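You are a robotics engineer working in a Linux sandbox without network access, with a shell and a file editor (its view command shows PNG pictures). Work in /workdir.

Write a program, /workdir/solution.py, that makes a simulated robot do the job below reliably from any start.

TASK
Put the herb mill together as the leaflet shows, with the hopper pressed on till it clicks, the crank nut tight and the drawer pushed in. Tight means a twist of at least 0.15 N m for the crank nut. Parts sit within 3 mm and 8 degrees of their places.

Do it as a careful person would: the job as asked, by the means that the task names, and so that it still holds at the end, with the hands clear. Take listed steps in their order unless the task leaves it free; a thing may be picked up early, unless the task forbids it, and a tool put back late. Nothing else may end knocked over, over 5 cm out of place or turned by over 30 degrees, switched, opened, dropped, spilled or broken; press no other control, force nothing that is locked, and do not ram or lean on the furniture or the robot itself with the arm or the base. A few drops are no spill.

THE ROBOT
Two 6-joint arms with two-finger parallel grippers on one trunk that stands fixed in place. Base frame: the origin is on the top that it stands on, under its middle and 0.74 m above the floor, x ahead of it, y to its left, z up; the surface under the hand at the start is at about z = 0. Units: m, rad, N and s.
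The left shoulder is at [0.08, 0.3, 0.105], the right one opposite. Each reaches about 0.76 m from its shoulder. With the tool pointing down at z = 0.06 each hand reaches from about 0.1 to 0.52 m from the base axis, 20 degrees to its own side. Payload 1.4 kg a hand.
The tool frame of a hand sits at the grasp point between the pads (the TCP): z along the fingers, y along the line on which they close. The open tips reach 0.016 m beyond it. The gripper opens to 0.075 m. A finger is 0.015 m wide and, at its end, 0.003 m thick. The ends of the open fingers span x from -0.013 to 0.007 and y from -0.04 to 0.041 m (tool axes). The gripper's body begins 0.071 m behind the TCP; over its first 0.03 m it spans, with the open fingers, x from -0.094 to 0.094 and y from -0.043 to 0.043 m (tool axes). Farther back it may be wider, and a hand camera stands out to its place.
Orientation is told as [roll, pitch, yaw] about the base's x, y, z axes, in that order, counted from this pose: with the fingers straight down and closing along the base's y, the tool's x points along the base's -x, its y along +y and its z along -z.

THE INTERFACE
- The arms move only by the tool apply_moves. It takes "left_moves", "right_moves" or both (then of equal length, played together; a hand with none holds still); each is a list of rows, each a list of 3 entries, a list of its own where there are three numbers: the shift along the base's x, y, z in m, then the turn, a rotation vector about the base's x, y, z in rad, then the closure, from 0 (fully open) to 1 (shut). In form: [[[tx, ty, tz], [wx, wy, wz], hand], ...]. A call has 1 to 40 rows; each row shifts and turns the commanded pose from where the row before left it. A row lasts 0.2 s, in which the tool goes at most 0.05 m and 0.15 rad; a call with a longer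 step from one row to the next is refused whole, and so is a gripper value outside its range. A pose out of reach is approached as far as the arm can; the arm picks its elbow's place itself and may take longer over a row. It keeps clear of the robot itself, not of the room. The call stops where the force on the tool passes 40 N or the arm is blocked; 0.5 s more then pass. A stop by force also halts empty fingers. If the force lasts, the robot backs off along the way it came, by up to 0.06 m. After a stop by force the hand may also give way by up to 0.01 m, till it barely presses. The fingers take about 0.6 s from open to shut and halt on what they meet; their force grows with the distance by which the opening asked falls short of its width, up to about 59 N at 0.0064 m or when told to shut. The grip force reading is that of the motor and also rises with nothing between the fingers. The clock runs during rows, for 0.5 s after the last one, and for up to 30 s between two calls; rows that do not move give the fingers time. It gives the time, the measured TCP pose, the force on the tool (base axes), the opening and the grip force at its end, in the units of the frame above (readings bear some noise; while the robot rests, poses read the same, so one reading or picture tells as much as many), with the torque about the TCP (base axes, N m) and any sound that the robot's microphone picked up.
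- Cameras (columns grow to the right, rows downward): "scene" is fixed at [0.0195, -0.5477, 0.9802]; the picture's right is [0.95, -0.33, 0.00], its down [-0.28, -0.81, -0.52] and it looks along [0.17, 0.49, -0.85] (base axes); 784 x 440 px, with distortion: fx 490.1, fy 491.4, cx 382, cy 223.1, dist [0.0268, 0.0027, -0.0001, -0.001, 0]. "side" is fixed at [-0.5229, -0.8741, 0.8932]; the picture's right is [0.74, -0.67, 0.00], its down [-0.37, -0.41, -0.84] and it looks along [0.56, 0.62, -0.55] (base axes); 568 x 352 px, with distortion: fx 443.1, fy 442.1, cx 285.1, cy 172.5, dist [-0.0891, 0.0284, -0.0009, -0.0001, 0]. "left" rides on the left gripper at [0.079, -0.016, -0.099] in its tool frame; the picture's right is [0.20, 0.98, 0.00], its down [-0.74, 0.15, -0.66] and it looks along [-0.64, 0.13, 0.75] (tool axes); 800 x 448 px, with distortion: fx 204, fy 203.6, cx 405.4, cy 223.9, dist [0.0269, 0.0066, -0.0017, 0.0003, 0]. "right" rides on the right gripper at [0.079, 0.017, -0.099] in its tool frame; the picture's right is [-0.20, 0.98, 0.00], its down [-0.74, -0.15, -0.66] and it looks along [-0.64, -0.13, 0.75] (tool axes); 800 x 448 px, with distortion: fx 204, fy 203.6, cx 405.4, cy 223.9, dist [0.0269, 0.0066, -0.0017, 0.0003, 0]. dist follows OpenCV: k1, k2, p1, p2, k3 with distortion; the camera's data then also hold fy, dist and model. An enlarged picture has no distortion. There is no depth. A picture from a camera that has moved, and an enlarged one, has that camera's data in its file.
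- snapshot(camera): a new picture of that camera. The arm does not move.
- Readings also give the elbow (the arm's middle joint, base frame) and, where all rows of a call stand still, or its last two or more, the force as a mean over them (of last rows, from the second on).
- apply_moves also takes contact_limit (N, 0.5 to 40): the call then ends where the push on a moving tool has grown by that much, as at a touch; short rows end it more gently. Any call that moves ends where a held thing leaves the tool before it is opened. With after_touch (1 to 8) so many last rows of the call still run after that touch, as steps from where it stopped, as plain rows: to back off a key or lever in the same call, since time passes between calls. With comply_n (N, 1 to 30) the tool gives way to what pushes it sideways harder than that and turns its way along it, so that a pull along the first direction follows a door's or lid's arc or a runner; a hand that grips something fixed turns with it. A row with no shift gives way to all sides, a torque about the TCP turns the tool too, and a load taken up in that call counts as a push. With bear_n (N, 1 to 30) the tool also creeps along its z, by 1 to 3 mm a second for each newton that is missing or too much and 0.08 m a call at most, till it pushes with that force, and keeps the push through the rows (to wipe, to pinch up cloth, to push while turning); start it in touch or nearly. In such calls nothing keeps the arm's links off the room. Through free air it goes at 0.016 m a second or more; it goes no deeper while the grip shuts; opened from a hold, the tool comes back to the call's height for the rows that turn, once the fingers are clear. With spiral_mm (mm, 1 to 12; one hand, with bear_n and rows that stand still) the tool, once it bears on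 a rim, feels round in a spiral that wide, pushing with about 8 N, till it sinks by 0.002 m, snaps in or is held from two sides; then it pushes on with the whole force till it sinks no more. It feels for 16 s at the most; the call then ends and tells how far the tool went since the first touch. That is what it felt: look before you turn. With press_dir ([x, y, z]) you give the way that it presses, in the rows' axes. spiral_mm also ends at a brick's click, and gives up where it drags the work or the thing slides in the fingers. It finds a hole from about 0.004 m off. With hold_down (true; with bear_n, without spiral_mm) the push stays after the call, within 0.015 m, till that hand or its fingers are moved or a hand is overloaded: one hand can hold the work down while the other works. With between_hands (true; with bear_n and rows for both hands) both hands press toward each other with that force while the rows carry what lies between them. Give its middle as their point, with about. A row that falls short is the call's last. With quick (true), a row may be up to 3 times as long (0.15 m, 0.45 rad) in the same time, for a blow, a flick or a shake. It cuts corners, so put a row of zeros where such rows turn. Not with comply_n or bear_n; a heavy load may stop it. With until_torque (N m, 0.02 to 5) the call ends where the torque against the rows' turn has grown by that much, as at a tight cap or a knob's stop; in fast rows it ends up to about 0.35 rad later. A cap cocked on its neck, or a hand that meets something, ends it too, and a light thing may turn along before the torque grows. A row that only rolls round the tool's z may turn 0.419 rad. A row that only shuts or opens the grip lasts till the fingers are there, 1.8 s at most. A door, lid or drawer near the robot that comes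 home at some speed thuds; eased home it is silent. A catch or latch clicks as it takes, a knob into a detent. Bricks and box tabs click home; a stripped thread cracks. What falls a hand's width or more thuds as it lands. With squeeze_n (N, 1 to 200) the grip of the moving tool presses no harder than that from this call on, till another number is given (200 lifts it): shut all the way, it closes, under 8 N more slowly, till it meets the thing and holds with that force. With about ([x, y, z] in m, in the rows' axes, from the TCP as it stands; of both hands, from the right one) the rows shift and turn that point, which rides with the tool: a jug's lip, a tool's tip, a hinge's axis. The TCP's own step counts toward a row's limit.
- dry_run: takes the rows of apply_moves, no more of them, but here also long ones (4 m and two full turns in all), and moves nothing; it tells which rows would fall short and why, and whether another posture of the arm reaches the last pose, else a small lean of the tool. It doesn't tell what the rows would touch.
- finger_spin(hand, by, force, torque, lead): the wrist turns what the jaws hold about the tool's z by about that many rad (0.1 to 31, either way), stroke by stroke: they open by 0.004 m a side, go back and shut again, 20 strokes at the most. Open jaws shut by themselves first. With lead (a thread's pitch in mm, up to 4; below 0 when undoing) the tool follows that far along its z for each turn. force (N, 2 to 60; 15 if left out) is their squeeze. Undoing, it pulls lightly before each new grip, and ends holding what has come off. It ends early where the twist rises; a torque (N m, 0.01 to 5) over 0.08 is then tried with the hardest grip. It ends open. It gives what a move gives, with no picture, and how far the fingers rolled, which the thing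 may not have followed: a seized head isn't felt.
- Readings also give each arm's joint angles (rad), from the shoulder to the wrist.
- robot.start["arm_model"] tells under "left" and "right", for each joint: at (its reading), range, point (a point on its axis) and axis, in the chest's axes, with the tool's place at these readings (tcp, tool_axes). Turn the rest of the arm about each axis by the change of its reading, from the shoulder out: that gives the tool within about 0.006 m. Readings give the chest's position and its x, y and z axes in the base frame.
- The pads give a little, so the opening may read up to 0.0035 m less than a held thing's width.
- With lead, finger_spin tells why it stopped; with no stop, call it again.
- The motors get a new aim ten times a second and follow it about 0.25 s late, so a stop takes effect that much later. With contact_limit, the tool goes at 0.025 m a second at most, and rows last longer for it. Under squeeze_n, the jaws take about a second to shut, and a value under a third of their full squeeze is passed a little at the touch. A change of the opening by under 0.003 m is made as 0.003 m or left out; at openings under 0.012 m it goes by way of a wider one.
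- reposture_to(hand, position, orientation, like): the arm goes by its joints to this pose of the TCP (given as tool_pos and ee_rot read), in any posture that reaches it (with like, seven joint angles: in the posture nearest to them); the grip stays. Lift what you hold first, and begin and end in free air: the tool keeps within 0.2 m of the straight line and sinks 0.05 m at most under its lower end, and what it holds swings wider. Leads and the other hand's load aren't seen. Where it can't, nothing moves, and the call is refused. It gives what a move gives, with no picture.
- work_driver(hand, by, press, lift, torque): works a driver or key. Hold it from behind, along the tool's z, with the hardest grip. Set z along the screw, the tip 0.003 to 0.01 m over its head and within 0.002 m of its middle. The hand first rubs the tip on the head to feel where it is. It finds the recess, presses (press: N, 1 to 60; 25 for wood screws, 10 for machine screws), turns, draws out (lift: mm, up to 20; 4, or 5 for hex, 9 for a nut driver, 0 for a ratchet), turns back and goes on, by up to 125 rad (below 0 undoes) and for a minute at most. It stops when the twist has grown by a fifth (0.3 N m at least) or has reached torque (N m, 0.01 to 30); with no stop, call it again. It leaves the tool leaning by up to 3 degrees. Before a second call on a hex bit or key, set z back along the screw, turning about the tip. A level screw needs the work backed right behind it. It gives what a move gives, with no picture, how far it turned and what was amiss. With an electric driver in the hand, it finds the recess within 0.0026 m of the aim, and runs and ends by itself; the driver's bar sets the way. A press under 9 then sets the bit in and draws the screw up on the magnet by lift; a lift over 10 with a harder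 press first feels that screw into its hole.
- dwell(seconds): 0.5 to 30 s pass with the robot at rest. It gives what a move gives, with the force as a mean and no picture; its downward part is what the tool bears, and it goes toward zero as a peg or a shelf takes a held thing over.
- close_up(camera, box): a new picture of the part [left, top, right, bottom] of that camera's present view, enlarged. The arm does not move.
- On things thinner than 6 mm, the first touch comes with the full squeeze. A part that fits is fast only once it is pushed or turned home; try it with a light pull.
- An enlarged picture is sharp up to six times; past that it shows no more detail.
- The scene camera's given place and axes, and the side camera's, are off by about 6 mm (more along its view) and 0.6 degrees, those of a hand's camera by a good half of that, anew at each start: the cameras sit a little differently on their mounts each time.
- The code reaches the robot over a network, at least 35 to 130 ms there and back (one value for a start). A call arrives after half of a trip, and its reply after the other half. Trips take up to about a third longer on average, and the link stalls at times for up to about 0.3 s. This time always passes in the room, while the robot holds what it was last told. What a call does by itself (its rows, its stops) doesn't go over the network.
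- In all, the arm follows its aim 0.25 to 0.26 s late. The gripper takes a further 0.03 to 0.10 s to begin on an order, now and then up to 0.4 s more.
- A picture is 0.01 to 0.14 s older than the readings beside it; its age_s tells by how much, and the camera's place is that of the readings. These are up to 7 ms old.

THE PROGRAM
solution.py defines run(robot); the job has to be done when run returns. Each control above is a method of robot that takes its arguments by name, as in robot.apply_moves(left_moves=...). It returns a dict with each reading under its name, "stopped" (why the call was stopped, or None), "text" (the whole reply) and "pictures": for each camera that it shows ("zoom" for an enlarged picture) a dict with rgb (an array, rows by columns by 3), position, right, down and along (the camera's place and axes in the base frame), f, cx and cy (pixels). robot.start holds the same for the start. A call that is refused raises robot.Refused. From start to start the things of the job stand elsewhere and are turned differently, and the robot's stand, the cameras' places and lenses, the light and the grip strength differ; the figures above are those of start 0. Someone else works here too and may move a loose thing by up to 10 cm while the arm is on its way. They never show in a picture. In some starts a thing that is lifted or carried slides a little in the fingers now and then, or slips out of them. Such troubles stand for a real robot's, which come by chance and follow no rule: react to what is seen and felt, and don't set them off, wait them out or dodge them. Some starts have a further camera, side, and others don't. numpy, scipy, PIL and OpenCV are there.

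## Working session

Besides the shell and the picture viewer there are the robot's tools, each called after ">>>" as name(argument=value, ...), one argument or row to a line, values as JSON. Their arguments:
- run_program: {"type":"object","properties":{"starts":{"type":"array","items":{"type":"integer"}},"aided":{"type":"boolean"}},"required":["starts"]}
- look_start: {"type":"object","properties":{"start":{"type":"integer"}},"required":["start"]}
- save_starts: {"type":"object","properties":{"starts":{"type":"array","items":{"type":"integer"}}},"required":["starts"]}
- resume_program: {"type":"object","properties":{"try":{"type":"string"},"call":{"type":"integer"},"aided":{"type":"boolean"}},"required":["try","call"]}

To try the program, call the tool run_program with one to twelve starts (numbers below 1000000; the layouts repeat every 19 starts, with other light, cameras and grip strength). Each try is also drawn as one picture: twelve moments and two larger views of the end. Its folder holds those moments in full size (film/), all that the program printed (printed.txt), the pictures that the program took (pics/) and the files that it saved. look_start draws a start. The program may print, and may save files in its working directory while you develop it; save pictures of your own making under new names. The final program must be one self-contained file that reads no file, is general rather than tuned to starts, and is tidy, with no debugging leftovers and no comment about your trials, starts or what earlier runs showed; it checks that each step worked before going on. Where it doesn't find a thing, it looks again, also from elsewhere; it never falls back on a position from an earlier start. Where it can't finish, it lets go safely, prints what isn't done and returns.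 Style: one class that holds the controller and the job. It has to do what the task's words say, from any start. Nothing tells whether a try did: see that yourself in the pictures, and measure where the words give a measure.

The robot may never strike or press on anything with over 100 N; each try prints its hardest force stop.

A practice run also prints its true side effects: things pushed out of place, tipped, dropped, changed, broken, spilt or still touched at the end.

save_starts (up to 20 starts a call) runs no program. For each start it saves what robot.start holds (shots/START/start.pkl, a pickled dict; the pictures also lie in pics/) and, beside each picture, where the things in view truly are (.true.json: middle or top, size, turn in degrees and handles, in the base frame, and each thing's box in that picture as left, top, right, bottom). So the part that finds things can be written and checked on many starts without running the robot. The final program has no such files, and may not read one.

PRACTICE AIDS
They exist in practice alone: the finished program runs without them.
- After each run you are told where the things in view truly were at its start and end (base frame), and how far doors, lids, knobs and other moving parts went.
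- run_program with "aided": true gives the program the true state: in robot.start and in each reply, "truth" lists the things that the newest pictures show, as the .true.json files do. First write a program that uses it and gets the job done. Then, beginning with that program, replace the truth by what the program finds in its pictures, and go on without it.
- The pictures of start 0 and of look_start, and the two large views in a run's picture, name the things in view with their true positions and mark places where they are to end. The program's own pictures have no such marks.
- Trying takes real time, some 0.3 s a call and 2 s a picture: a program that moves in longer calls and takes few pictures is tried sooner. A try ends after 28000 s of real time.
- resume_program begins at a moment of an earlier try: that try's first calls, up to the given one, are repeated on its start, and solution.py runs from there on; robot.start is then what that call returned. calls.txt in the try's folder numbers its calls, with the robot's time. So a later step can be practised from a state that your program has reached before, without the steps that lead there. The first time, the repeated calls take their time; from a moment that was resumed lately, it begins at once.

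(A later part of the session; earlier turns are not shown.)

```bash
cd /workdir; cat src/e_parts.py src/i_handling.py
```

```text
# ---------------------------------------------------------------- the parts

TALLEST_PART, MILL_HEIGHT = .125, .175
RESTS = np.array([[swing, shoulder, elbow, 1.3, 0, 0] for swing in (0, .5, -.5, 1, 1.4, -1)
                  for shoulder, elbow in ((-.55, 1.75), (-.35, 1.15))])
ARMS_APART = .08
LEAST_MERIT, FAIR_MERIT, GOOD_MERIT, LEAST_SUPPORT = .25, .3, .36, 20
ROUND = 24
GOOD_RATING, FAIR_RATING, POOR_RATING, EMPTY_GAP = .5, .1, .002, .001
CLEAR_HEIGHT, PATIENCE, BASE_RELIEF = .19, 6, 12
PAD, OPENING, LIFT, HOVER = .009, .018, .03, .012
APPROACH = shift(0, 0, -.04)
UPRIGHT, UPSIDE_DOWN, LYING = np.eye(4), turn(Y, PI), turn(Y, PI / 2)


def grips(centres, headings, tilts):
    """Tool poses in a part's frame that have the pads on a centre, by heading and by tilt about the closing line."""
    which, angle, tilt = every(range(len(centres)), np.radians(headings), np.radians(tilts))
    return shift(np.array(centres)[which]) @ turn(Z, angle) @ turn(Y, -tilt) @ FINGERS_DOWN @ shift(0, 0, -PAD)


def part(shape, folds, rests, holds, widths, seat, gates=(), way=UP, release=-.003, slack=.004, leeway=0.):
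    """A part: how many headings round its axis are alike, the ways it can lie, its grips and their widths,
    its seat in the base's frame, and the way out of there.

    Each gate is a narrow on the way in: how far from the seat, the part that forms it, and the play it leaves.
    The part is let go at release from its seat and should then be within slack of it. On the bench it may be
    set down aslant by its leeway.
    """
    corners = shape.faces.reshape(-1, 3)
    middle = (corners.min(0) + corners.max(0)) / 2
    return Record(shape=shape, hull=outposts(shape, 20), middle=middle, size=norm(corners - middle, axis=1).max(),
                  folds=folds, likes=turn(Z, np.arange(folds) * 2 * PI / folds),
                  rests=[grounded(shape, rest @ shift(-middle)) for rest in rests], grips=holds,
                  widths=np.array(widths), width=np.max(widths),
                  seat=shift(seat), gates=gates, way=np.array(way), release=release, slack=slack, leeway=leeway)


def grounded(shape, pose):
    return shift(0, 0, -moved(pose, shape.faces.reshape(-1, 3))[:, Z].min()) @ pose


TILTS, ALL_TILTS = np.arange(-45, 61, 7.5), np.arange(-180, 180, 7.5)
PARTS = {
    "base": part(base_shape(), 1, [UPRIGHT], grips([(0, 0, .0665)], range(0, 360, 15), TILTS), .062, (0, 0, 0)),
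    "ring": part(ring_shape(), 2, [UPRIGHT, UPSIDE_DOWN, turn(X, PI / 2)],
                 grips([(0, 0, .021)], range(0, 180, 15), ALL_TILTS), .047, (0, 0, .058), [(.0115, "base", .0008)],
                 leeway=.26),
    "spindle": part(spindle_shape(), ROUND, [UPRIGHT, turn(Y, 1.693)],
                    grips([(0, 0, .072), (0, 0, .055)], [0], ALL_TILTS) @ shift(-.002 * UP), .0116, (0, 0, .0492),
                    [(.033, "base", .004), (.021, "base", .002), (.005, "base", .001)]),
    "hopper": part(hopper_shape(), ROUND, [UPRIGHT, UPSIDE_DOWN, turn(Y, 1.35)],
                   grips([(0, .0433, .056)], [0, 180], ALL_TILTS), .0034, (0, 0, .058),
                   [(.104, "spindle", .008), (.066, "spindle", .003), (.041, "spindle", .002), (.0115, "base", .001)]),
    "bush": part(bush_shape(), ROUND, [UPRIGHT, UPSIDE_DOWN, LYING],
                 grips([(0, 0, z) for z in (.017, .013, .011)], [0], ALL_TILTS), .023, (0, 0, .097),
                 [(.065, "spindle", .0015), (.051, "spindle", .001), (.0397, "spindle", .001), (.0077, "hopper", .001)],
                 leeway=.26),
    "lid": part(lid_shape(), ROUND, [UPRIGHT, UPSIDE_DOWN], grips([(0, 0, .021)], [0], TILTS), .025, (0, 0, .1125),
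                [(.0497, "spindle", .0015), (.0357, "spindle", .001), (.0242, "spindle", .001)]),
    "crank": part(crank_shape(), 1, [UPRIGHT, turn(X, PI / 2), turn(X, -PI / 2)],
                  grips([(0, 0, .011)], [0, 180], TILTS), .022, (0, 0, .1367),
                  [(.0255, "spindle", .0008), (.0115, "spindle", .0006)]),
    "nut": part(nut_shape(), ROUND, [UPRIGHT, UPSIDE_DOWN, LYING],
                grips([(0, 0, .012), (0, 0, .006)], [0], ALL_TILTS), .0259, (0, 0, .1487),
                [(.0135, "spindle", .0006)], release=.001, slack=.0095, leeway=.26),
    "drawer": part(drawer_shape(), 1, [UPRIGHT],
                   np.vstack([grips([(x, -.0348, .031) for x in (-.015, .015)], [0, 180], TILTS),
                              grips([(x, y, .024) for x in (-.0332, .0332) for y in (-.016, -.003, .03)], [90, 270], TILTS)]),
                   (.004, .008),
                   (0, -.0192, .013), [(.0873, "base", .001)], (0, -1, 0), release=.05, slack=.06),
}
DRAWER_PUSHES = (grips([(0, -.061, .018)], range(0, 360, 15), range(-30, 46, 15))[:, None] @ shift(PAD * UP)
                 @ turn(X, np.radians([-30, -15, 0, 15, 30])) @ shift(-PAD * UP)).reshape(-1, 4, 4)
# Where the fingertips press the hopper home, and how far apart.
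PRESSES = {name: (grips([(0, 0, height)], [0], TILTS[TILTS > 0]) @ shift(-.006, 0, PAD - .014), gap)
           for name, height, gap in (("hopper", .0497, .019), ("lid", .013, .044))}
PRESS_FORCES = (30, 36, 42)
NUT_GRIPS = grips([(0, 0, .0125)], [0], TILTS[TILTS >= 0])
KNOB_GRIPS = grips([(.0755, 0, .025)], range(120, 241, 20), TILTS[TILTS > 0]) @ shift(.003 * UP)
KNOB_WIDTH, CRANK_PLAY = .0215, .12
KNOB_TRACK = lathe([(.064, -.006), (.087, -.006), (.087, .034), (.064, .034), (.064, -.006)], ANY, 1)
STROKE_STEP, PITCH, HANDS_APART = PI / 24, .001, .03
TIGHT_TWIST, LIGHT_SQUEEZE, FULL_SQUEEZE = .25, 8, 200
RIM_HEIGHT, LEANS = .06, (.0016, .0018, .002, .0025)
SEARCH_ORDER = ("base", "drawer", "hopper", "lid", "crank", "ring", "nut", "bush", "spindle")
SHORT_ANGLES = np.radians([0] + [sign * angle for angle in range(15, 181, 15) for sign in (1, -1)])
SKEWS = (0, .3, -.3, .55, -.55)
# What tells a part's heading: its key, the body that may hide the key, and the turns to try.
KEYS = {"base": (plate_shape(.002), block([-.05, -.05, .012], [.05, .05, .058], ANY), turn(Z, np.arange(4) * PI / 2)),
        "ring": (lugs_shape(), lathe([(0, 0), (.0232, 0), (.0232, .024), (0, .024)], ANY, 1), turn(Z, np.arange(-39, 40) * .04)),
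        "spindle": (shank_shape(.0005), lathe([(.003, .0987), (.003, .113)], ANY, 1), turn(Z, np.arange(-26, 27) * .03))}
LOOKALIKES = {"hopper": ["lid"], "lid": ["hopper"], "nut": ["bush"], "bush": ["nut"]}


def first_guesses(part):
    """Poses over the origin to match a part from, each with the doubt in its heading."""
    for rest in part.rests:
        folds = part.folds if abs(rest[Z, Z]) > .99 else 1
        if folds == ROUND:
            yield rest, .001
        else:
            yield from ((turn(Z, angle) @ rest, .2) for angle in np.arange(0, 2 * PI / folds - .01, PI / 6))

    # ------------------------------------------------------------ choosing grips

    def rate_paths(self, side, paths, obstacles, gap, margin=.02):
        """Rates paths of tool poses, stacked along the first axis, by the room in the joints and round the arm.

        The last pose of a path is where the arm travels to and from, so it should have a margin.
        """
        joints = self.joints_for(side, np.array(paths))
        strain = joints[0] ** 2 @ [0, 0, 0, 0, .15, .05] + .4 * (1 + paths[0][..., Z, Z])
        rating = np.clip((joint_room(joints).min(0) - .03) / .25, 0, 1) / (1 + strain)
        room = np.ones(rating.shape)
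        for k, step in enumerate(joints):
            if (good := rating * room > 0).any():
                clearance = self.clearance(side, step[good], obstacles, gap, margin=margin * (k == len(joints) - 1))
                room[good] = np.clip(clearance, 0, room[good])
        return rating * room

    def reach_ratings(self, side, name, tools):
        """Rates tool poses for taking a part up or setting it down."""
        return self.rate_paths(side, [tools, shift(LIFT * UP) @ tools, tools @ APPROACH],
                               self.obstacles(name), PARTS[name].width + OPENING)

    def pick_ratings(self, side, name, pose, holds, skew=0.):
        """For each of the grips on a part at a pose, its rating and the tool's pose, which may be turned askew."""
        part = PARTS[name]
        tools = pose @ part.likes[:, None] @ holds
        tools = swivelled(tools, moved(tools, PAD * UP), skew)
        rating = self.reach_ratings(side, name, tools)
        good = rating > 0
        rating[good] *= self.rate_paths(side, [tools[good], tools[good] @ APPROACH], [(pose, part.shape)],
                                        part.width + OPENING, 0) > .05
        return best_of(rating, tools)

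    def seats(self, name):
        """The poses in the base's frame in which a part is rightly seated."""
        if name != "crank":
            return PARTS[name].seat @ PARTS[name].likes
        shank = heading(inverse(self.pose("base")) @ self.pose("spindle"))
        return PARTS[name].seat @ turn(Z, shank + np.arange(4) * PI / 2)

    def seat_ratings(self, side, name, holds, base=None, obstacles=None):
        """For each of the grips, the rating of seating a part with it, and the tool's pose in the seat."""
        part, base = PARTS[name], self.pose("base") if base is None else base
        tools, last, hover = (base @ shift(part.way * height) @ self.seats(name)[:, None] @ holds
                              for height in (0, max(.002, part.release), part.gates[0][0] + HOVER))
        return best_of(self.rate_paths(side, [last, hover, last @ APPROACH], obstacles or self.obstacles(name),
                                       part.width + OPENING / 2), tools)

    def free_spots(self, name):
        """Level places for a part, those first that are roomy and well within the hands' reach."""
        x, y = every(np.arange(-.24, .12, .02), np.arange(-.44, .45, .02))
        around = moved(turn(Z, np.arange(16) * PI / 8), [PARTS[name].size + .012, 0, 0])
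        heights = ground_height(np.c_[x, y, 0 * x] + around[:, None])
        spots = moved(self.pose("bench"), np.c_[x, y, heights[0]][np.ptp(heights, axis=0) == 0])
        others = self.obstacles(name, "bench") + [(self.pose("bench"), SURROUNDINGS)]
        room = np.min([distance_to(shape, moved(inverse(pose), spots)) for pose, shape in others], 0) - PARTS[name].size
        reaches = cdist(spots, [foot[:3, 3] for foot in FEET.values()])
        rating = np.minimum(room, .09) - 3 * ((reaches.min(1) - .32) ** 2 + np.maximum(0, reaches.max(1) - .42) ** 2)
        rating[room < .025] = -np.inf
        while rating.max() > -np.inf:
            yield (spot := spots[rating.argmax()])
            rating[norm(spots - spot, axis=1) < .09] = -np.inf

    def layings(self, name, spot):
        """The ways to lay a part on a spot: each pose that it comes to rest in, with those to let it go in."""
        part = PARTS[name]
        for rest in part.rests:
            drops = np.array([grounded(part.shape, turn(Y, lean) @ rest) for lean in {0, part.leeway, -part.leeway}])
            for frame in shift(spot) @ turn(Z, np.arange(12) * PI / 6):
                yield frame @ rest, frame @ drops

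    def plan(self, name, skew):
        """The hand and the tool's pose to pick a part with, and where to lay it down if it can't go straight on.

        Where no single laying lets it be seated afterwards, one that turns it more upright will do.
        """
        part, pose = PARTS[name], self.pose(name)
        picks = {side: self.pick_ratings(side, name, pose, part.grips, skew) for side in SIDES}
        if not any(ratings.any() for ratings, _ in picks.values()):
            return None
        seating = {side: self.seat_ratings(side, name, part.grips)[0] for side in SIDES}
        best = (0, None, None, None)

        def offer(side, ratings, tools, goal):
            return max(best, (ratings.max(), side, tools[ratings.argmax()], goal), key=lambda choice: choice[0])

        for side in SIDES:
            best = offer(side, picks[side][0] * seating[side], picks[side][1], None)
        for spot in islice(self.free_spots(name), 8):
            if best[0] > FAIR_RATING * (1 if best[3] is None else .3):
                break
            for rest, drops in self.layings(name, spot):
                onward = max([.02 * (rest[Z, Z] - pose[Z, Z] - .5)]
                             + [(self.pick_ratings(side, name, rest, part.grips[ratings > 0])[0] * ratings[ratings > 0]).max()
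                                for side, ratings in seating.items() if ratings.any()])
                for side, (ratings, tools) in picks.items():
                    for drop in drops if ratings.any() and .5 * onward > best[0] else ():
                        laying = self.pick_ratings(side, name, drop, part.grips[ratings > 0])[0]
                        best = offer(side, .5 * onward * laying * ratings[ratings > 0], tools[ratings > 0], [(rest, [drop])])
        return best[1:] if best[0] > POOR_RATING else None

    # ------------------------------------------------------------ picking and letting go

    def pick(self, side, name, tool, skew):
        """Takes a part with the tool at about that pose, and lifts it. A skew grip swivels it into line."""
        self.reach_to(side, name, inverse(self.pose(name)) @ tool, PARTS[name].width + OPENING)
        self.fingers(side, 0)
        pose = swivelled(self.pose(name), moved(self.pose(side), PAD * UP), skew)
        self.put(name, pose, spread(*[.001] * 3, *[.03] * 3) * (1 + 10 * abs(skew)), side)
        if not self.withdraw(side, name):
            self.line(side, shift(LIFT * UP) @ self.pose(side), pace=.4)
        self.check_hold(side, name)

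    def withdraw(self, side, name):
        """If a held part is in the mill, takes it out the way it goes in."""
        if not self.in_mill(name):
            return False
        part = PARTS[name]
        out = self.pose("base")[:3, :3] @ part.way * (part.gates[0][0] + HOVER - self.height(name))
        self.line(side, shift(out) @ self.pose(side), pace=.3, free=False)
        return True

    def may_have_slid(self, side, name, amount):
        """Adds the doubt that a held part has slid along the pads or turned between them."""
        axes = np.kron(np.eye(2), self.pose(side)[:3, :3])
        carry = lever(self.pose(name)[:3, 3] - moved(self.pose(side), PAD * UP)) @ axes
        self.loosen(name, carry @ spread(1, .1, 1, 6, 20, 8) @ carry.T * amount ** 2)

    def find_held(self, side, name):
        """Finds a held part anew in the fingers; returns whether it is well in them."""
        gap = self.things[side].gap
        for amount, least in ((.004, FAIR_MERIT), (.012, GOOD_MERIT)) if gap > EMPTY_GAP else ():
            self.may_have_slid(side, name, amount)
            if self.look(side, name, least=least)[0]:
                return np.abs(gap - PARTS[name].widths + .0005).min() < .0025
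        return False

    def check_hold(self, side, name):
        if not self.find_held(side, name):
            raise Setback(f"the {name} isn't well in the hand")

    def let_go(self, side, name, parent=None):
        """Opens a hand a little and draws it back from the part."""
        self.fingers(side, PARTS[name].width + OPENING / 2)
        self.put(name, self.pose(name), spread(.001, .001, .002, .04, .04, .02), parent)
        self.line(side, self.pose(side) @ APPROACH, pace=.4)

    def lay_down(self, side, name, layings):
        """Sets a held part on the bench in the best of the ways, and finds it again where it should come to rest."""
        rests, drops = map(np.array, zip(*[(rest, drop) for rest, drops in layings for drop in drops]))
        drops, grip = drops @ PARTS[name].likes[:, None], inverse(self.things[name].pose)
        ratings, drops = best_of(self.reach_ratings(side, name, drops @ grip), drops)
        if not ratings.any():
            raise Setback(f"the {name} can't be laid down with this grip")
        rest, drop = rests[ratings.argmax()], drops[ratings.argmax()]
        self.travel(side, self.joints_for(side, shift(LIFT * UP) @ drop @ grip))
        self.find_held(side, name)
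        for height in (.006, -.003):
            self.line(side, shift(height * UP) @ drop @ inverse(self.things[name].pose), pace=.3, free=False)
        self.let_go(side, name)
        self.suppose(name, rest, .1)
        self.confirm(name)

    # ------------------------------------------------------------ seating

    def over_seat(self, name, seat, height, guide="base"):
        """The pose of a part at a height over its seat, centred on the axis of the guiding part."""
        pose = self.pose("base") @ shift(height * PARTS[name].way) @ seat
        if guide == "base":
            return pose
        if name == "crank":
            pose = pose @ turn(Z, wrapped(heading(self.pose(guide)) - heading(pose), PI / 2))
        bore = HUB_HEIGHT * UP * (name == "hopper")
        aside = moved(inverse(self.pose(guide)) @ pose, bore) * [1, 1, 0]
        return shift(-self.pose(guide)[:3, :3] @ aside) @ pose

    def watch(self, side, name, seat, height, guide):
        """Looks with both hands at a held part and its guide; returns how far it is aside of its way, and its height."""
        points = np.vstack([moved(pose, PARTS[name].hull)
                            for pose in (self.pose(name), self.over_seat(name, seat, max(0, height - HOVER)))])
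        if guide == "spindle":
            points = np.vstack([points, moved(self.pose(guide), np.outer([.09, .113], UP))])
        names = [guide, "ring", name] if name == "spindle" else [guide, name]
        if max(self.look(eye, *names, points=points)[-1] for eye in (side, OTHER[side])) < LEAST_MERIT:
            self.check_hold(side, name)
        way = self.pose("base")[:3, :3] @ PARTS[name].way
        miss = twist_between(self.over_seat(name, seat, height, guide), self.pose(name))
        return norm(np.cross(miss[:3], way)) + .02 * norm(miss[3:]), height + miss[:3] @ way

    def steer(self, side, name, seat, height, guide, detour=None):
        """Moves a held part to a height over its seat, maybe by way of shifts aside, and watches it there."""
        free = min(height, self.height(name)) > PARTS[name].gates[0][0] + .001
        tool = self.over_seat(name, seat, height, guide) @ inverse(self.things[name].pose)
        if detour is None:
            self.line(side, tool, pace=.3, free=free)
        else:
            self.drive(side, self.joints_for(side, shift(detour @ self.pose("base")[:3, :3].T) @ tool), free=False)
        self.may_have_slid(side, name, .0003 if free else .0008)
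        if "spindle" in self.fitted and not free:
            lean = .004 if "bush" in self.fitted else .02
            self.loosen("spindle", spread(.0002, .0002, .0001, lean, lean, .03 if name == "crank" else .0001))
        return self.watch(side, name, seat, height, guide)

    def height(self, name):
        """How far a part is from its seat, along its way in."""
        return (inverse(self.pose("base")) @ self.pose(name) - PARTS[name].seat)[:3, 3] @ PARTS[name].way

    def in_mill(self, name):
        """Whether a part is in its seat or on the last stretch to it."""
        part, height = PARTS[name], self.height(name)
        aside = norm(self.over_seat(name, part.seat, height)[:3, 3] - self.pose(name)[:3, 3])
        return aside < .015 and -.015 < height < part.gates[0][0] + HOVER

    def bring(self, side, name):
        """Carries a held part to just before its seat, with the other hand's camera on it; returns the seat."""
        part, grip = PARTS[name], inverse(self.things[name].pose)
        rating, tools = self.seat_ratings(side, name, grip[None])
        if not rating[0]:
            raise Setback(f"the {name} can't be seated with this grip")
        seat = inverse(self.pose("base")) @ tools[0] @ inverse(grip)
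        poses = np.array([self.over_seat(name, seat, height) for height in (part.gates[0][0] + HOVER, 0)])
        path = self.joints_for(side, poses @ grip)
        self.make_room(side, path)
        self.travel(side, self.joints_for(side, shift(.01 * UP) @ poses[0] @ grip))
        self.check_hold(side, name)
        self.face(OTHER[side], moved(poses, part.hull).reshape(-1, 3), [name, *self.fitted], distance=.17, elevation=.45,
                  across=self.pose(side + " camera")[:3, 3], beside=np.vstack([self.things[side].joints, path]))
        if not any(self.look(eye, "base")[0] for eye in (OTHER[side], side)):
            raise Setback("the base isn't where it was")
        self.watch(side, name, seat, part.gates[0][0] + HOVER, part.gates[0][1])
        return seat

    def check_lugs(self):
        """Reads anew, with both hands, which way the ring's lugs point: it may have turned in the fingers."""
        views = [view for eye in SIDES if self.measure(view := self.framed(eye, "ring"), "ring")]
        ratings = sum(self.key_support(view, "ring") for view in views)
        if np.max(ratings) > LEAST_SUPPORT:
            self.turn_to_key("ring", ratings)

    def pass_gate(self, side, name, seat, gate, guide, play):
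        """Lines a held part up before a narrow and takes it through, feeling for the way where it catches."""
        way = PARTS[name].way
        angles = np.arange(1, 25)[:, None] * PI / 4
        circling = np.sin(angles / 6) * (np.cos(angles) * [1, 0, 0] + np.sin(angles) * np.cross(way, [1, 0, 0]))
        level = gate + .003
        for radius in (.002, .003, .004):
            if name == "ring":
                self.check_lugs()
            for _ in range(4):
                aside, height = self.steer(side, name, seat, level, guide)
                if aside < play:
                    break
                if abs(height - level) > .0015:
                    level = max(level, height) + .002
            for depth, detour in ((.006, None), (.007, radius * circling)):
                if (height := self.steer(side, name, seat, gate - depth, guide, detour)[1]) < gate - .002:
                    return
            level = max(gate, height) + .005
        raise Setback(f"the {name} won't go in")

    def reach_to(self, side, name, grip, gap, back=APPROACH):
        """Brings a hand from behind to a pose in a part's frame, looking at the part on the way."""
        self.make_room(side, self.joints_for(side, self.pose(name) @ grip @ np.array([np.eye(4), back])))
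        self.fingers(side, gap)
        self.travel(side, self.joints_for(side, self.pose(name) @ grip @ back))
        for share, within in ((.4, .005), (.07, .003), (0, .0015)):
            if not self.look(side, name)[0]:
                if name not in self.fitted:
                    self.forget(name)
                raise Setback(f"the {name} isn't where it was")
            self.settle(side, self.pose(name) @ grip @ shift(share * back[:3, 3]), within)

    def press_hopper(self):
        """Presses on the hopper's hub, or on the lid over it, with the fingertips astride the spindle, till it clicks."""
        if self.clicked:
            return
        name, back, choices = "lid" if "lid" in self.fitted else "hopper", APPROACH @ APPROACH, []
        presses, gap = PRESSES[name]
        tools = (self.pose(name) @ PARTS[name].likes[:, None] @ presses).reshape(-1, 4, 4)
        for side in SIDES:
            ratings = self.rate_paths(side, [tools, tools @ APPROACH, tools @ back], self.obstacles(), gap)
            for tool, rating in zip(tools[ratings > 0], ratings[ratings > 0]):
                joints = self.joints_for(side, tool)
                beyond = effort(joints, -PRESS_FORCES[-1] * UP)
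                choices.append((rating * (joint_room(joints + beyond) > 0) / norm(beyond), side, tool))
        if not choices:
            raise Setback("no hand can press the hopper")
        _, side, tool = max(choices, key=lambda choice: choice[0])
        self.reach_to(side, name, inverse(self.pose(name)) @ tool, gap, back)
        hand, tool = self.things[side], self.pose(side)
        for force in PRESS_FORCES:
            if self.aim_at(side, hand.aim + effort(hand.joints, -force * UP), hand.aim)["stopped"] or self.clicked:
                break
        self.line(side, shift(.003 * UP) @ tool, pace=.3, free=False)
        self.line(side, tool @ back)
        if not self.clicked:
            raise Setback("the hopper doesn't click")

    def read_shank(self):
        """Finds the heading of the spindle's square shank, from two sides."""
        top, ratings, across = moved(self.pose("spindle"), np.outer([.085, .1, .113], UP)), 0, None
        for side in SIDES:
            if self.face(side, top, ["spindle"], distance=.12, elevation=.6, across=across):
                self.look(side, "lid")
                if self.measure(view := self.enlarged(side, top, .006), "spindle"):
                    ratings, across = ratings + self.key_support(view, "spindle"), view.pose[:3, 3]
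        if np.max(ratings) < LEAST_SUPPORT:
            raise Setback("the spindle's shank doesn't show")
        self.turn_to_key("spindle", ratings)
        self.things["spindle"].shape = spindle_shape(.0007)

    def insert(self, side, name):
        """Takes a held part through its gates to its seat, and lets it go."""
        part, seat = PARTS[name], self.bring(side, name)
        for gate in part.gates:
            self.pass_gate(side, name, seat, *gate)
        self.steer(side, name, seat, part.release, part.gates[-1][1])
        self.let_go(side, name, "base")
        for eye in SIDES:
            self.look(eye, "base", name)
        if self.height(name) > part.slack:
            self.confirm(name)

    def rate_drawer_pushes(self, side, base, obstacles, height):
        """The best rating, and that tool pose in the drawer's frame, for pushing it home from so far out."""
        part = PARTS["drawer"]
        home, out, before = (base @ shift(part.way * distance) @ part.seat for distance in (0, height, height + .01))
        paths = [home @ DRAWER_PUSHES, before @ DRAWER_PUSHES, before @ DRAWER_PUSHES @ APPROACH]
        ratings = self.rate_paths(side, paths, obstacles, 0) * self.rate_paths(side, paths[1:], [(out, part.shape)], 0, 0) ** .3
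        return ratings.max(), DRAWER_PUSHES[ratings.argmax()]

    def push_drawer(self):
        """Pushes the drawer home by its knob, with the fingers shut."""
        part = PARTS["drawer"]
        height = self.height("drawer")
        choices = {side: self.rate_drawer_pushes(side, self.pose("base"), self.obstacles("drawer"), height) for side in SIDES}
        side = max(SIDES, key=lambda side: choices[side][0])
        rating, push = choices[side]
        if not rating:
            raise Setback("no hand can push the drawer")
        self.reach_to(side, "drawer", shift(.01 * part.way) @ push, 0)
        for beyond in (.004, .008, .012):
            self.line(side, self.over_seat("drawer", part.seat, -beyond) @ push, pace=.3, free=False)
            self.line(side, self.over_seat("drawer", part.seat, .012) @ push, pace=.3, free=False)
            self.put("drawer", self.over_seat("drawer", part.seat, 0), spread(*[.003] * 3, *[.02] * 3), "base")
            if all(self.look(side, "base", "drawer")) and self.height("drawer") < .0015:
                break
        else:
            raise Setback("the drawer doesn't go home")
        self.line(side, self.pose(side) @ APPROACH)
```

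```bash
cd /workdir; cat src/f_state.py src/g_motion.py
```

```text
# ---------------------------------------------------------------- the builder

class Setback(Exception):
    """A step went wrong in a way that another try may mend."""


class MillBuilder:
    """Keeps track of the arms and the things, moves the arms, and builds the mill."""

    def __init__(self, robot):
        self.robot, self.rng = robot, np.random.default_rng(0)
        self.postures = looking_postures(self.rng)
        self.things, self.doubt = {}, np.zeros((0, 0))
        self.lenses, self.arms_apart = {}, ARMS_APART
        self.fitted, self.clicked, self.tight = ["base"], False, False
        for side in SIDES:
            self.put(side + " foot", FEET[side], spread(.005, .004, .003, .008, .012, .001))
            hand = self.put(side, np.eye(4), spread(*np.repeat([.03, DRIFT, .02, .0015], 6)))
            hand.parent, hand.flaws = side + " foot", np.r_[np.zeros(18), BACKLASH].reshape(4, 6)
            hand.reading = self.joints_read(side, robot.start)
            hand.aim, hand.sense, hand.closure = hand.reading, np.zeros(6), 0.
            hand.droop, hand.lag, hand.adrift = np.zeros(6), LAG, True
        self.read(robot.start)
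        for eye in (*SIDES, "scene"):
            picture = robot.start["pictures"][eye]
            if eye in SIDES:
                lens = balanced(picture, moved(self.pose(eye), surface_points(self.things[eye].shape, 400)[0]), FINGER_COLOUR)
            else:
                lens = balanced(picture, BARE_TABLE, TABLE_COLOUR)
            self.lenses[eye] = lens
            shift_error, turn_error, parent = (.003, .007, eye) if eye in SIDES else (.008, .012, None)
            lens.mount = self.put(eye + " camera", lens.pose, spread(*[shift_error] * 3, *[turn_error] * 3), parent).pose

    # ------------------------------------------------------------ the filter

    def put(self, name, pose, covariance, parent=None, shape=None):
        """Starts afresh on a thing at a pose in the room; from now on it rides with the parent."""
        if name not in self.things:
            size = len(self.doubt)
            self.things[name] = Record(at=slice(size, size + len(covariance)), twists=np.eye(6), shape=None)
            self.doubt = block_diag(self.doubt, covariance)
        thing, frame = self.things[name], self.pose(parent)
        thing.pose, thing.parent, thing.shape = inverse(frame) @ pose, parent, shape or thing.shape
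        self.doubt[thing.at], self.doubt[:, thing.at] = 0, 0
        self.loosen(name, covariance)
        return thing

    def loosen(self, name, covariance):
        """Adds doubt, given in the room's axes, to a thing that may have shifted."""
        thing = self.things[name]
        axes = np.kron(np.eye(len(covariance) // 3), self.pose(thing.parent)[:3, :3])
        self.doubt[thing.at, thing.at] += axes.T @ covariance @ axes

    def pose(self, name):
        return np.eye(4) if name is None else self.pose(self.things[name].parent) @ self.things[name].pose

    def slopes(self, name, point):
        """How the filter's state twists a thing about a point."""
        if name is None:
            return np.zeros((6, len(self.doubt)))
        thing = self.things[name]
        slopes = self.slopes(thing.parent, point)
        axes = np.kron(np.eye(2), self.pose(thing.parent)[:3, :3])
        slopes[:, thing.at] += lever(point - self.pose(name)[:3, 3]) @ axes @ thing.twists
        return slopes

    def against(self, name, other):
        """The slopes and the covariance of a thing's pose against another thing."""
        point = self.pose(name)[:3, 3]
        slopes = self.slopes(name, point) - self.slopes(other, point)
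        return slopes, slopes @ self.doubt @ slopes.T + 1e-12 * np.eye(6)

    def absorb(self, name, camera, fit):
        """Takes a match into the filter."""
        gain = self.doubt @ self.against(name, camera)[0].T
        change = gain @ np.linalg.solve(fit.covariance, twist_between(self.pose(name), fit.pose))
        self.doubt -= gain @ np.linalg.solve(np.eye(6) + fit.information @ fit.covariance, fit.information) @ gain.T
        self.doubt = (self.doubt + self.doubt.T) / 2
        for key, thing in self.things.items():
            if key in SIDES:
                thing.flaws = thing.flaws + change[thing.at].reshape(4, 6)
                self.refresh(thing)
            else:
                thing.pose = nudged(thing.pose, change[thing.at])

    @staticmethod
    def flaw_shares(joints, sense):
        """How much a joint's offset, drift, sag and backlash each add to its reading."""
        return np.array([np.ones(6), np.ones(6), overhang(joints), sense])

    def refresh(self, hand):
        shares = self.flaw_shares(hand.reading, hand.sense)
        hand.joints = hand.reading + (shares * hand.flaws).sum(0)
        frames = arm_frames(hand.joints)
        hand.pose, hand.twists = frames[-1], np.tile(joint_twists(frames), 4) * shares.ravel()

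    @staticmethod
    def joints_read(side, reply):
        tool = pose_from(reply[side + "_tool_pos"], Rotation.from_euler("xyz", reply[side + "_ee_rot"]).as_matrix())
        return arm_joints(inverse(FEET[side]) @ tool @ FINGERS_DOWN)

    def follow(self, side, reading):
        """Takes in an arm's joints. The farther it has moved, the more of their drift is new."""
        hand = self.things[side]
        kept = np.exp(-norm(reading - hand.reading) / .6)
        drift = slice(hand.at.start + 6, hand.at.start + 12)
        self.doubt[drift] *= kept
        self.doubt[:, drift] *= kept
        self.doubt[drift, drift] += (1 - kept ** 2) * DRIFT ** 2 * np.eye(6)
        hand.flaws[1] *= kept
        hand.reading = reading
        self.refresh(hand)

    def read(self, reply):
        """Takes in the arms' readings, and the sounds of the hopper's clip as it takes or lets go."""
        for sound in re.findall(r"\b(snap|pop)\b", reply.get("text", "")):
            self.clicked = sound == "snap"
        for side in SIDES:
            hand = self.things[side]
            hand.gap = max(0, reply[side + "_finger_gap"])
            hand.shape = joined(*finger_shapes(hand.gap))
            self.follow(side, self.joints_read(side, reply))

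    def held_by(self, side):
        return next((name for name in PARTS if name in self.things and self.things[name].parent == side), None)

    def known_things(self):
        return [name for name, thing in self.things.items() if thing.shape and name not in SIDES]

    # ------------------------------------------------------------ moving

    def joints_for(self, side, tools):
        return arm_joints(inverse(self.pose(side + " foot")) @ tools)

    def tools_at(self, side, joints):
        return self.pose(side + " foot") @ arm_frames(joints)[-1]

    def send(self, side, twists, **options):
        """Plays rows on one arm, up to a stop."""
        hand = self.things[side]
        rows = [[twist[:3].tolist(), twist[3:].tolist(), float(hand.closure)] for twist in twists]
        for first in range(0, len(rows), 40):
            for twist in twists[first:first + 40]:
                hand.aim = arm_joints(nudged(arm_frames(hand.aim)[-1], twist))
            reply = self.robot.apply_moves(**{side + "_moves": rows[first:first + 40]}, **options)
            self.read(reply)
            hand.adrift |= "out of reach" in reply["text"]
            if reply["stopped"]:
                hand.adrift = self.things[OTHER[side]].adrift = True
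                break
        return reply

    def reset_aim(self, side):
        """After a stop the motors' aim is unknown. An absolute order sets it to where the arm stands."""
        hand = self.things[side]
        hand.aim = np.clip(hand.reading + hand.droop, *JOINT_RANGE)
        pose = FEET[side] @ arm_frames(hand.aim)[-1] @ inverse(FINGERS_DOWN)
        with suppress(self.robot.Refused):
            angles = Rotation.from_matrix(pose[:3, :3]).as_euler("xyz")
            self.read(self.robot.reposture_to(hand=side, position=pose[:3, 3].tolist(), orientation=angles.tolist()))
            hand.adrift = False

    @staticmethod
    def lead(hand, joints):
        """How far the motors' aim has to lie past the joints, against friction and weight."""
        return hand.droop + hand.sense * (hand.lag + LOAD_LAG * overhang(joints))

    def drive(self, side, path, pace=.75, free=True, **options):
        """Takes an arm along a path of true joint values. Where it moves freely, it learns its lead."""
        hand = self.things[side]
        if hand.adrift:
            self.reset_aim(side)
        aim, here, twists = hand.aim, hand.joints, []
        for joints in path:
            moving = np.abs(joints - here) > .0015
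            hand.sense = np.where(moving, np.sign(joints - here), hand.sense)
            wanted = joints - (self.flaw_shares(joints, hand.sense) * hand.flaws).sum(0)
            following = np.where(moving, wanted + self.lead(hand, joints), aim)
            twists += list(rows_between(aim, following, pace))
            aim, here = following, np.where(moving, joints, here)
        driven = aim != hand.aim
        twists[-1:] = np.outer([.6, .3, .1, 0] if len(twists) > 3 else [1, 0], twists[-1])
        reply = self.send(side, twists, **options)
        if reply["stopped"] and free:
            raise Setback(f"the {side} arm was {reply['stopped']}")
        short = (hand.aim - hand.reading - self.lead(hand, hand.reading)) * driven
        if free and np.abs(short).max() > (.25 if hand.adrift else .07):
            hand.adrift = True
            raise Setback(f"the {side} arm doesn't get there")
        if free and not hand.adrift:
            hand.droop, hand.lag = hand.droop + .4 * short, hand.lag + .15 * short * hand.sense
        elif not hand.adrift:
            hand.droop = hand.droop + .3 * np.clip(short, -.01, .01)
        return reply

    def aim_at(self, side, *aims):
        """Takes the motors' aim through the given joints."""
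        aims = [self.things[side].aim, *aims]
        return self.send(side, np.vstack([rows_between(a, b, .35) for a, b in zip(aims, aims[1:])] + [np.zeros((2, 6))]))

    def line(self, side, goal, step=.01, **options):
        """Takes a hand straight to a pose."""
        start = self.pose(side)
        twist = twist_between(start, goal)
        count = int(max(norm(twist[:3]), .1 * norm(twist[3:])) / step) + 1
        path = self.joints_for(side, nudged(start, np.outer(np.arange(1, count + 1) / count, twist)))
        if joint_room(path).min() < 0:
            raise Setback(f"the {side} hand can't reach that far")
        return self.drive(side, path, **options)

    def settle(self, side, goal, within=.001):
        """Takes a hand straight to a pose near by, and mends what it falls short of it."""
        for _ in range(4):
            miss = twist_between(self.pose(side), goal)
            if norm(miss[:3]) + .03 * norm(miss[3:]) < within:
                break
            self.line(side, goal, pace=.4)

    def rise(self, side, height):
        """Lifts a hand straight up, leaning it outward where the arm needs that."""
        tool, path = self.pose(side), []
        while tool[Z, 3] < height:
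            out = unit((tool[:3, 3] - FEET[side][:3, 3]) * [1, 1, 0])
            choices = nudged(shift(.01 * UP) @ tool, np.outer(np.arange(0, .3, .02), np.r_[0, 0, 0, np.cross(out, UP)]))
            joints = self.joints_for(side, choices)
            best = np.minimum(joint_room(joints), .08).argmax()
            if joint_room(joints[best]) < -.05:
                break
            tool = choices[best]
            path.append(joints[best])
        if path:
            self.drive(side, path[1::2] + path[-1:])

    def fingers(self, side, gap, squeeze=FULL_SQUEEZE):
        """Sets the gripper and returns its opening."""
        self.things[side].closure = np.clip(1 - gap / FULL_GAP, 0, 1)
        self.send(side, np.zeros((2, 6)), squeeze_n=squeeze)
        return self.things[side].gap

    def balls(self, side, joints, gap=None, load=None):
        """The centres and radii of balls that fill an arm and its load, and the room that each should have."""
        frames = [self.pose(side + " foot") @ frame for frame in arm_frames(joints)]
        local = hand_balls(self.things[side].gap if gap is None else gap)
        wishes = np.clip(.003 + .2 * (FINGER_TIP - local[:, Z]), 0, .02)
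        if load is not None:
            local, wishes = np.vstack([local, np.c_[load, np.zeros(len(load))]]), np.r_[wishes, np.full(len(load), .008)]
        centres = [moved(frames[-1], local[:, :3])] + [moved(frames[joint], [centre]) for joint, *centre, _ in LINK_BALLS]
        return (np.concatenate(centres, -2), np.r_[local[:, 3], [ball[-1] for ball in LINK_BALLS]],
                np.r_[wishes, np.full(len(LINK_BALLS), .025)])

    def load(self, side):
        """Points that span what a hand holds, in its frame."""
        name = self.held_by(side)
        return moved(self.things[name].pose, PARTS[name].hull) if name else None

    def obstacles(self, *ignored):
        return [(self.pose(name), self.things[name].shape) for name in self.known_things()
                if name not in ignored and self.things[name].parent not in SIDES] + [(np.eye(4), STAND)]

    def apart(self, side, joints, others):
        """For each of an arm's joints, its distance from the other arm at any of that one's."""
        centres, radii, _ = self.balls(side, joints, load=self.load(side))
        theirs, sizes, _ = self.balls(OTHER[side], np.array(others), load=self.load(OTHER[side]))
        mine, few = (np.flatnonzero((size > .015) | (np.arange(len(size)) % 5 == 0)) for size in (radii, sizes))
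        between = cdist(centres[:, mine].reshape(-1, 3), theirs[:, few].reshape(-1, 3)) - np.tile(sizes[few], len(theirs))
        return (between.min(1).reshape(len(joints), -1) - radii[mine]).min(1)

    def clearance(self, side, joints, obstacles, gap=None, load=None, margin=0., other=None):
        """The room round an arm at each of the joints, as a share of what it should have, up to 1.

        Other lists joints of the other arm to keep off. Till the parts are all found, any place may hold one.
        """
        centres, radii, wishes = self.balls(side, joints, gap, load)
        points, known = centres.reshape(-1, 3), self.known_things()
        if all(name in known for name in PARTS):
            room = points[:, Z] - ground_height(moved(inverse(self.pose("bench")), points))
        else:
            tallest = MILL_HEIGHT if "spindle" in self.fitted and "base" not in known else TALLEST_PART
            room = points[:, Z] - tallest * (norm(points[:, :2] - FEET[side][:2, 3], axis=1) > .12)
        for pose, shape in obstacles:
            local = moved(inverse(pose), points)
            near = np.einsum("ij,ij->i", local, local) < (np.abs(shape.faces).max() * 1.2 + .09) ** 2
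            room[near] = np.minimum(room[near], distance_to(shape, local[near]))
        shares = ((room.reshape(centres.shape[:-1]) - radii) / np.maximum(wishes, margin)).min(-1)
        if other is not None:
            shares = np.minimum(shares, 1 + (self.apart(side, joints, other) - self.arms_apart) / .03)
        return np.minimum(1, shares)

    def route(self, side, goal):
        """A clear path to the joints: straight if that will do, else where two trees of raised postures meet."""
        start, obstacles = self.things[side].joints, self.obstacles()

        def room(joints):
            return self.clearance(side, joints, obstacles, load=self.load(side), margin=.025,
                                  other=[self.things[OTHER[side]].joints])

        def clear(a, b):
            steps = np.linspace(a, b, int(norm(b - a) / .05) + 5)
            needed = np.minimum.reduce([np.minimum(.8, end - .1 + 2 * norm(steps - joints, axis=1))
                                        for end, joints in zip(ends, (start, goal))])
            return all((room(steps[first::4]) > needed[first::4]).all() for first in (2, 0, 1, 3))

        def shortened(path):
            for _ in range(25):
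                ahead = np.r_[0, np.cumsum(norm(np.diff(path, axis=0), axis=1))]
                near, far = np.sort(np.clip(self.rng.uniform(-.2, 1.2, 2), 0, 1)) * ahead[-1]
                a, b = (np.array([np.interp(at, ahead, joint) for joint in path.T]) for at in (near, far))
                if norm(b - a) < far - near - .05 and clear(a, b):
                    path = np.vstack([path[ahead < near], a, b, path[ahead > far]])
            return list(path[1:])

        ends, trees = room(np.array([start, goal])), ([[start]], [[goal]])
        if ends[1] < 0 or joint_room(goal) < 0:
            return None
        if clear(start, goal):
            return [goal]
        for k in range(150):
            mine, theirs = trees[k % 2], trees[1 - k % 2]
            branch = mine[int(self.rng.random() ** .5 * len(mine))]
            twists = (self.rng.normal(size=(16, 6)) * [1, 1, .7, 5, 5, 5] + [0, 0, .7, 0, 0, 0]) * self.rng.uniform(.01, .06)
            steps = arm_joints(nudged(arm_frames(branch[-1])[-1], twists))
            steps = steps[(joint_room(steps) > .06) & (room(steps) > min(.8, room(branch[-1][None])[0]))]
            if len(steps) and clear(branch[-1], step := steps[0]):
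                mine.append(branch + [step])
                facing = min(theirs, key=lambda other: norm(other[-1] - step) + 3 * self.rng.random())
                if clear(step, facing[-1]):
                    return shortened(np.array(mine[-1] + facing[::-1])[::-1 if k % 2 else 1])
        return None

    def travel(self, side, goal):
        self.make_room(side, np.linspace(self.things[side].joints, goal, 8))
        path = self.route(side, goal)
        if path is None:
            self.rise(side, self.pose(side)[Z, 3] + .04)
            path = self.route(side, goal)
        if path is None:
            raise Setback(f"the {side} arm finds no clear way")
        self.drive(side, path, pace=.45 if self.held_by(side) else .75)

    def rest(self, side, other=None):
        """Draws an arm back over its own side of the bench, and off the given joints of the other arm."""
        choices = RESTS * [np.sign(FEET[side][Y, 3]), 1, 1, 1, 1, 1]
        room = self.clearance(side, choices, self.obstacles(), load=self.load(side), margin=.02, other=other)
        for goal in choices[room > max(.1, .9 * room.max())]:
            if norm(self.things[side].joints - goal) < .1:
                return
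            if (path := self.route(side, goal)) is not None:
                self.drive(side, path)
                return

    def make_room(self, side, postures):
        """Has the other arm keep off these joints of an arm."""
        if self.apart(side, postures, [self.things[OTHER[side]].joints]).min() < self.arms_apart:
            self.rest(OTHER[side], postures)
```

```bash
cd /workdir; cat src/h_looking.py
```

```text
    # ------------------------------------------------------------ looking

    def arm_faces(self, side, joints, eye, gap=None):
        """The skin of an arm, but for what lies round a camera at the eye."""
        gap = self.things[side].gap if gap is None else gap
        centres, radii, _ = self.balls(side, joints, gap)
        bulky = (radii > .03) & (norm(centres - eye, axis=1) > .05)
        hand = joined(*finger_shapes(gap), PALM).faces
        return np.concatenate([moved(self.tools_at(side, joints), hand), ball_faces(centres[bulky], radii[bulky])])

    def cover(self, eye, points, ignored=(), postures=None):
        """The faces that may hide the points from the eye."""
        postures = {side: self.things[side].joints for side in SIDES} | (postures or {})
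        faces = np.concatenate([self.arm_faces(side, joints, eye) for side, joints in postures.items() if side not in ignored]
                               + [moved(self.pose(name), self.things[name].shape.faces)
                                  for name in self.known_things() if name not in ignored] + [STAND.faces])
        middle, centres = points.mean(0), faces.mean(1)
        radius, length = norm(points - middle, axis=1).max(), norm(middle - eye)
        along = np.clip((centres - eye) @ (middle - eye) / length ** 2, 0, 1)
        aside = norm(centres - eye - np.outer(along, middle - eye), axis=1)
        return faces[aside < 1.3 * radius * along + norm(faces - centres[:, None], axis=2).max(1)]

    def developed(self, eye, picture):
        """A new picture as a view. It also tells where the camera's arm has come to rest."""
        view = make_view(picture, self.lenses[eye].gains)
        if eye in SIDES:
            self.follow(eye, arm_joints(inverse(FEET[eye]) @ view.pose @ inverse(self.lenses[eye].mount)))
        view.eye, view.pose = eye, self.pose(eye + " camera")
        return view

    def snapshot(self, eye):
        return self.developed(eye, self.robot.snapshot(camera=eye)["pictures"][eye])

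    def enlarged(self, eye, points, margin):
        """An enlarged view of the points and of a margin round them, or None if they are out of the picture."""
        lens = self.lenses[eye]
        lens.pose = self.pose(eye + " camera")
        uv = pixels(lens, (points[:, None] + margin * np.vstack([np.eye(3), -np.eye(3)])).reshape(-1, 3))
        if in_picture(lens, uv).mean() < .3:
            return None
        low, high = np.clip([uv.min(0), uv.max(0)], 0, lens.size)
        half = lens.size * np.clip(((high - low) / lens.size).max(), 1 / 6, 1) / 2
        middle = np.clip((low + high) / 2, half, lens.size - half)
        reply = self.robot.close_up(camera=eye, box=np.r_[middle - half, middle + half].astype(int).tolist())
        return self.developed(eye, reply["pictures"]["zoom"])

    def try_match(self, view, name):
        camera, pose, shape = view.eye + " camera", self.pose(name), self.things[name].shape
        view.pose = self.pose(camera)
        cover = self.cover(view.pose[:3, 3], moved(pose, shape.points), [name])
        return match(view, shape, pose, self.against(name, camera)[1], cover, self.rng)

    def measure(self, view, name, least=LEAST_MERIT):
        """Matches a thing in a view; if it is there, takes that into the filter and returns the merit, else 0.

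        A part that matches poorly where it should be, and well a little farther off, is taken to be there.
        """
        fit = self.try_match(view, name) if view else None
        if fit and name in PARTS and merit(fit) < GOOD_MERIT:
            doubt = self.doubt.copy()
            self.loosen(name, spread(*[.003] * 3, *[.005 if name == "base" else .025] * 3))
            if merit(wider := self.try_match(view, name)) > max(GOOD_MERIT, merit(fit) + .1):
                fit = wider
            else:
                self.doubt = doubt
        if merit(fit) > least:
            self.absorb(name, view.eye + " camera", fit)
            return merit(fit)
        return 0

    def framed(self, eye, *names, points=None):
        """One enlarged view of the parts, or of the points, with a margin for the doubt in their places."""
        if points is None:
            points = np.vstack([moved(self.pose(name), PARTS[name].hull) for name in names])
        doubt = max(np.trace(self.against(name, eye + " camera")[1][:3, :3]) for name in names)
        return self.enlarged(eye, points, .003 + 1.5 * np.sqrt(doubt))

    def look(self, eye, *names, points=None, least=LEAST_MERIT):
        """Measures parts in one enlarged picture; returns their merits."""
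        view = self.framed(eye, *names, points=points)
        return [self.measure(view, name, least) for name in names]

    def key_support(self, view, name):
        """How well a part's key shows in a view at each of the turns to try."""
        key, body, turns = KEYS[name]
        view.pose, pose = self.pose(view.eye + " camera"), self.pose(name)
        others = self.cover(view.pose[:3, 3], moved(pose, np.vstack([key.points, body.points])), [name])
        return heading_support(view, key, pose @ turns, np.concatenate([moved(pose, body.faces), others]))

    def turn_to_key(self, name, ratings):
        axis = np.r_[0, 0, 0, self.pose(name)[:3, Z]]
        self.things[name].pose = self.things[name].pose @ KEYS[name][-1][ratings.argmax()]
        self.loosen(name, np.outer(axis, axis) * .04 ** 2)

    def take_vantage(self, side, rate, points=None, ignored=(), beside=None):
        """Moves a hand to the clear posture whose camera pose rates best and from which the points show.

        Beside lists joints of the other arm, which will be at the first of them for the picture.
        """
        hand, obstacles = self.things[side], self.obstacles()
        beside = [self.things[OTHER[side]].joints] if beside is None else beside
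        postures = np.vstack([hand.joints, self.postures])
        cameras = self.tools_at(side, postures) @ self.things[side + " camera"].pose
        rating = rate(cameras) / (1 + .15 * norm(postures - hand.joints, axis=1))
        order = np.argsort(-rating)[:400]
        order = order[rating[order] > 0]
        for batch in np.split(order, range(25, len(order), 25)):
            room = self.clearance(side, postures[batch], obstacles, load=self.load(side), margin=.025, other=beside)
            for k in batch[room > .9]:
                eye = cameras[k, :3, 3]
                if points is not None:
                    cover = self.cover(eye, points, ignored, {side: postures[k], OTHER[side]: beside[0]})
                    if len(cover) and (cast(eye, points, cover)[1] > 1.01).mean() > .2:
                        continue
                if k == 0:
                    return True
                if (path := self.route(side, postures[k])) is not None:
                    self.drive(side, path)
                    return True
        return False

    def face(self, side, points, ignored=(), distance=.2, elevation=.9, across=None, beside=None):
        """Turns a hand's camera on the points from about a distance and elevation, and across another eye's view."""
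        def rate(cameras):
            rays = cameras[:, :3, 3] - points.mean(0)
            misfit = np.log(norm(rays, axis=1) / distance) ** 2 + 3 * (np.arcsin(unit(rays)[:, Z]) - elevation) ** 2
            if across is not None:
                misfit += 2 * (unit(rays) @ unit(across - points.mean(0))) ** 4
            return in_sight(cameras, points[thinned(len(points), 6)]).all(1) * np.exp(-misfit)

        return self.take_vantage(side, rate, points, ignored, beside)

    def nearer_side(self, point):
        return min(SIDES, key=lambda side: norm(FEET[side][:3, 3] - point))

    def get_bearings(self):
        """Lifts the hands, sets the hand cameras by their fingers and finds the bench."""
        self.put("bench", bench_guess(list(self.lenses.values())), spread(.025, .025, 1e-4, 1e-4, 1e-4, .05), shape=BENCH)
        for side in SIDES:
            self.rise(side, CLEAR_HEIGHT)
            self.fingers(side, FULL_GAP)
            tips = moved(self.pose(side), [(0, y, z) for y in (-.05, .05) for z in (FINGER_TIP, -.03)])
            self.measure(self.enlarged(side, tips, .004), side)
        for side in SIDES:
            self.rest(side)
        views = [self.snapshot(eye) for eye in ("scene", *SIDES)]
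        self.put("bench", bench_guess([*views, *self.lenses.values()]), spread(.015, .015, 1e-4, 1e-4, 1e-4, .04))
        for view in views:
            self.measure(view, "bench")

    def scan(self, places, count):
        """Takes wide pictures that cover the places, and marks in them what the known things hide."""
        views, seen = [], np.zeros(len(places))

        def quality(cameras):
            rays = (cameras[:, None, :3, 3] - places).astype(np.float32)
            away = norm(rays, axis=2)
            return in_sight(cameras, places) * np.clip(rays[..., Z] / away * 2 - .6, 0, 1) * np.minimum(1, .3 / away)

        def worth(cameras):
            fresh = cdist(cameras[:, :3, 3], [view.pose[:3, 3] for view in views] + [np.zeros(3)]).min(1) > .08
            return (quality(cameras) @ (np.exp(-2 * seen) * (.3 + own))) ** 3 * fresh

        def note(eye):
            view = self.snapshot(eye)
            self.measure(view, "bench")
            view.pose, view.hidden, view.layers = self.pose(eye + " camera"), np.zeros(view.rgb.shape[:2], np.float32), {}
            faces = [self.arm_faces(side, self.things[side].joints, view.pose[:3, 3]) for side in SIDES]
            known = self.known_things()
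            faces += [moved(self.pose(name), self.things[name].shape.faces) for name in known
                      if name != "bench" and self.things[name].parent in (None, *known)]
            blot(view, np.concatenate([*faces, STAND.faces, moved(self.pose("bench"), SURROUNDINGS.faces)]))
            views.append(view)

        for side in SIDES:
            own = np.array([self.nearer_side(place) == side for place in places])
            for _ in range(round(count * own.mean())):
                if self.take_vantage(side, worth):
                    note(side)
                    seen += quality(self.pose(side + " camera")[None])[0]
            self.rest(side)
        note("scene")
        return views

    def forget(self, name):
        """Drops a part from the known things, but for where it was last."""
        thing = self.things[name]
        thing.pose, thing.parent, thing.shape = self.pose(name), None, None

    def survey(self, *names):
        """Looks at parts from two sides; returns whether they showed each time."""
        points, across, merits = np.vstack([moved(self.pose(name), PARTS[name].hull) for name in names]), None, []
        near = self.nearer_side(points[0])
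        for _ in range(2):
            for side in (near, OTHER[near]):
                if self.face(side, points, [*names, *self.fitted], across=across):
                    across = self.pose(side + " camera")[:3, 3]
                    merits += self.look(side, *names)
                    break
        return bool(merits) and all(merits)

    def confirm(self, name):
        if not self.survey(name):
            self.forget(name)

    def suppose(self, name, pose, heading_doubt=.001, place_doubt=.008):
        """Enters a part that lies about so, maybe aslant on a board's edge."""
        carry = lever(-pose[:3, :3] @ PARTS[name].middle)
        aslant = .03 if name == "base" else 1
        doubt = spread(place_doubt, place_doubt, .003 * aslant, .08 * aslant, .08 * aslant, heading_doubt)
        self.put(name, pose, carry @ doubt @ carry.T, shape=PARTS[name].shape)

    def identify(self, place, names):
        """Looks at a place from two sides, and enters and names the part that lies there, if any."""
        side = self.nearer_side(place)
        height = moved(PARTS[names[0]].rests[0], PARTS[names[0]].middle)[Z]
        points = place + height * UP + .6 * PARTS[names[0]].size * np.vstack([np.eye(3), -np.eye(3)[:2]])
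        if not self.face(side, points) or not (view := self.enlarged(side, points, .4 * PARTS[names[0]].size + .015)):
            return None
        trials = []
        for name in names:
            for pose, doubt in first_guesses(PARTS[name]):
                self.suppose(name, shift(place) @ pose, doubt)
                trials.append((self.try_match(view, name), name, shift(place) @ pose, doubt))
            self.forget(name)
        fit, name, pose, doubt = max(trials, key=lambda trial: support(trial[0]))
        if merit(fit) < LEAST_MERIT:
            return None
        if distance_to(SURROUNDINGS, moved(inverse(self.pose("bench")) @ fit.pose, PARTS[name].hull)).min() < -.012:
            return None
        self.suppose(name, pose, doubt)
        self.absorb(name, side + " camera", fit)
        keyed = name in ("base", "ring")
        ratings = self.key_support(view, name) if keyed else None
        if self.face(side, points, [name], across=view.pose[:3, 3]) and self.measure(view := self.framed(side, name), name):
            if keyed:
                self.turn_to_key(name, ratings + self.key_support(view, name))
                self.measure(view, name)
            return name
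        self.forget(name)
        return None

    def search(self, places, count):
        """Scans the places for the parts that aren't known."""
        views = self.scan(places, count)
        for name in SEARCH_ORDER:
            if name not in self.known_things():
                shapes = [placed(rest, PARTS[name].shape) for rest in PARTS[name].rests]
                for place in likely_places(views, self.pose("bench"), shapes, 4):
                    found = self.identify(place, [name] + [n for n in LOOKALIKES.get(name, []) if n not in self.known_things()])
                    for view in views if found else ():
                        blot(view, moved(self.pose(found), PARTS[found].shape.faces))
                    if found == name:
                        break
```

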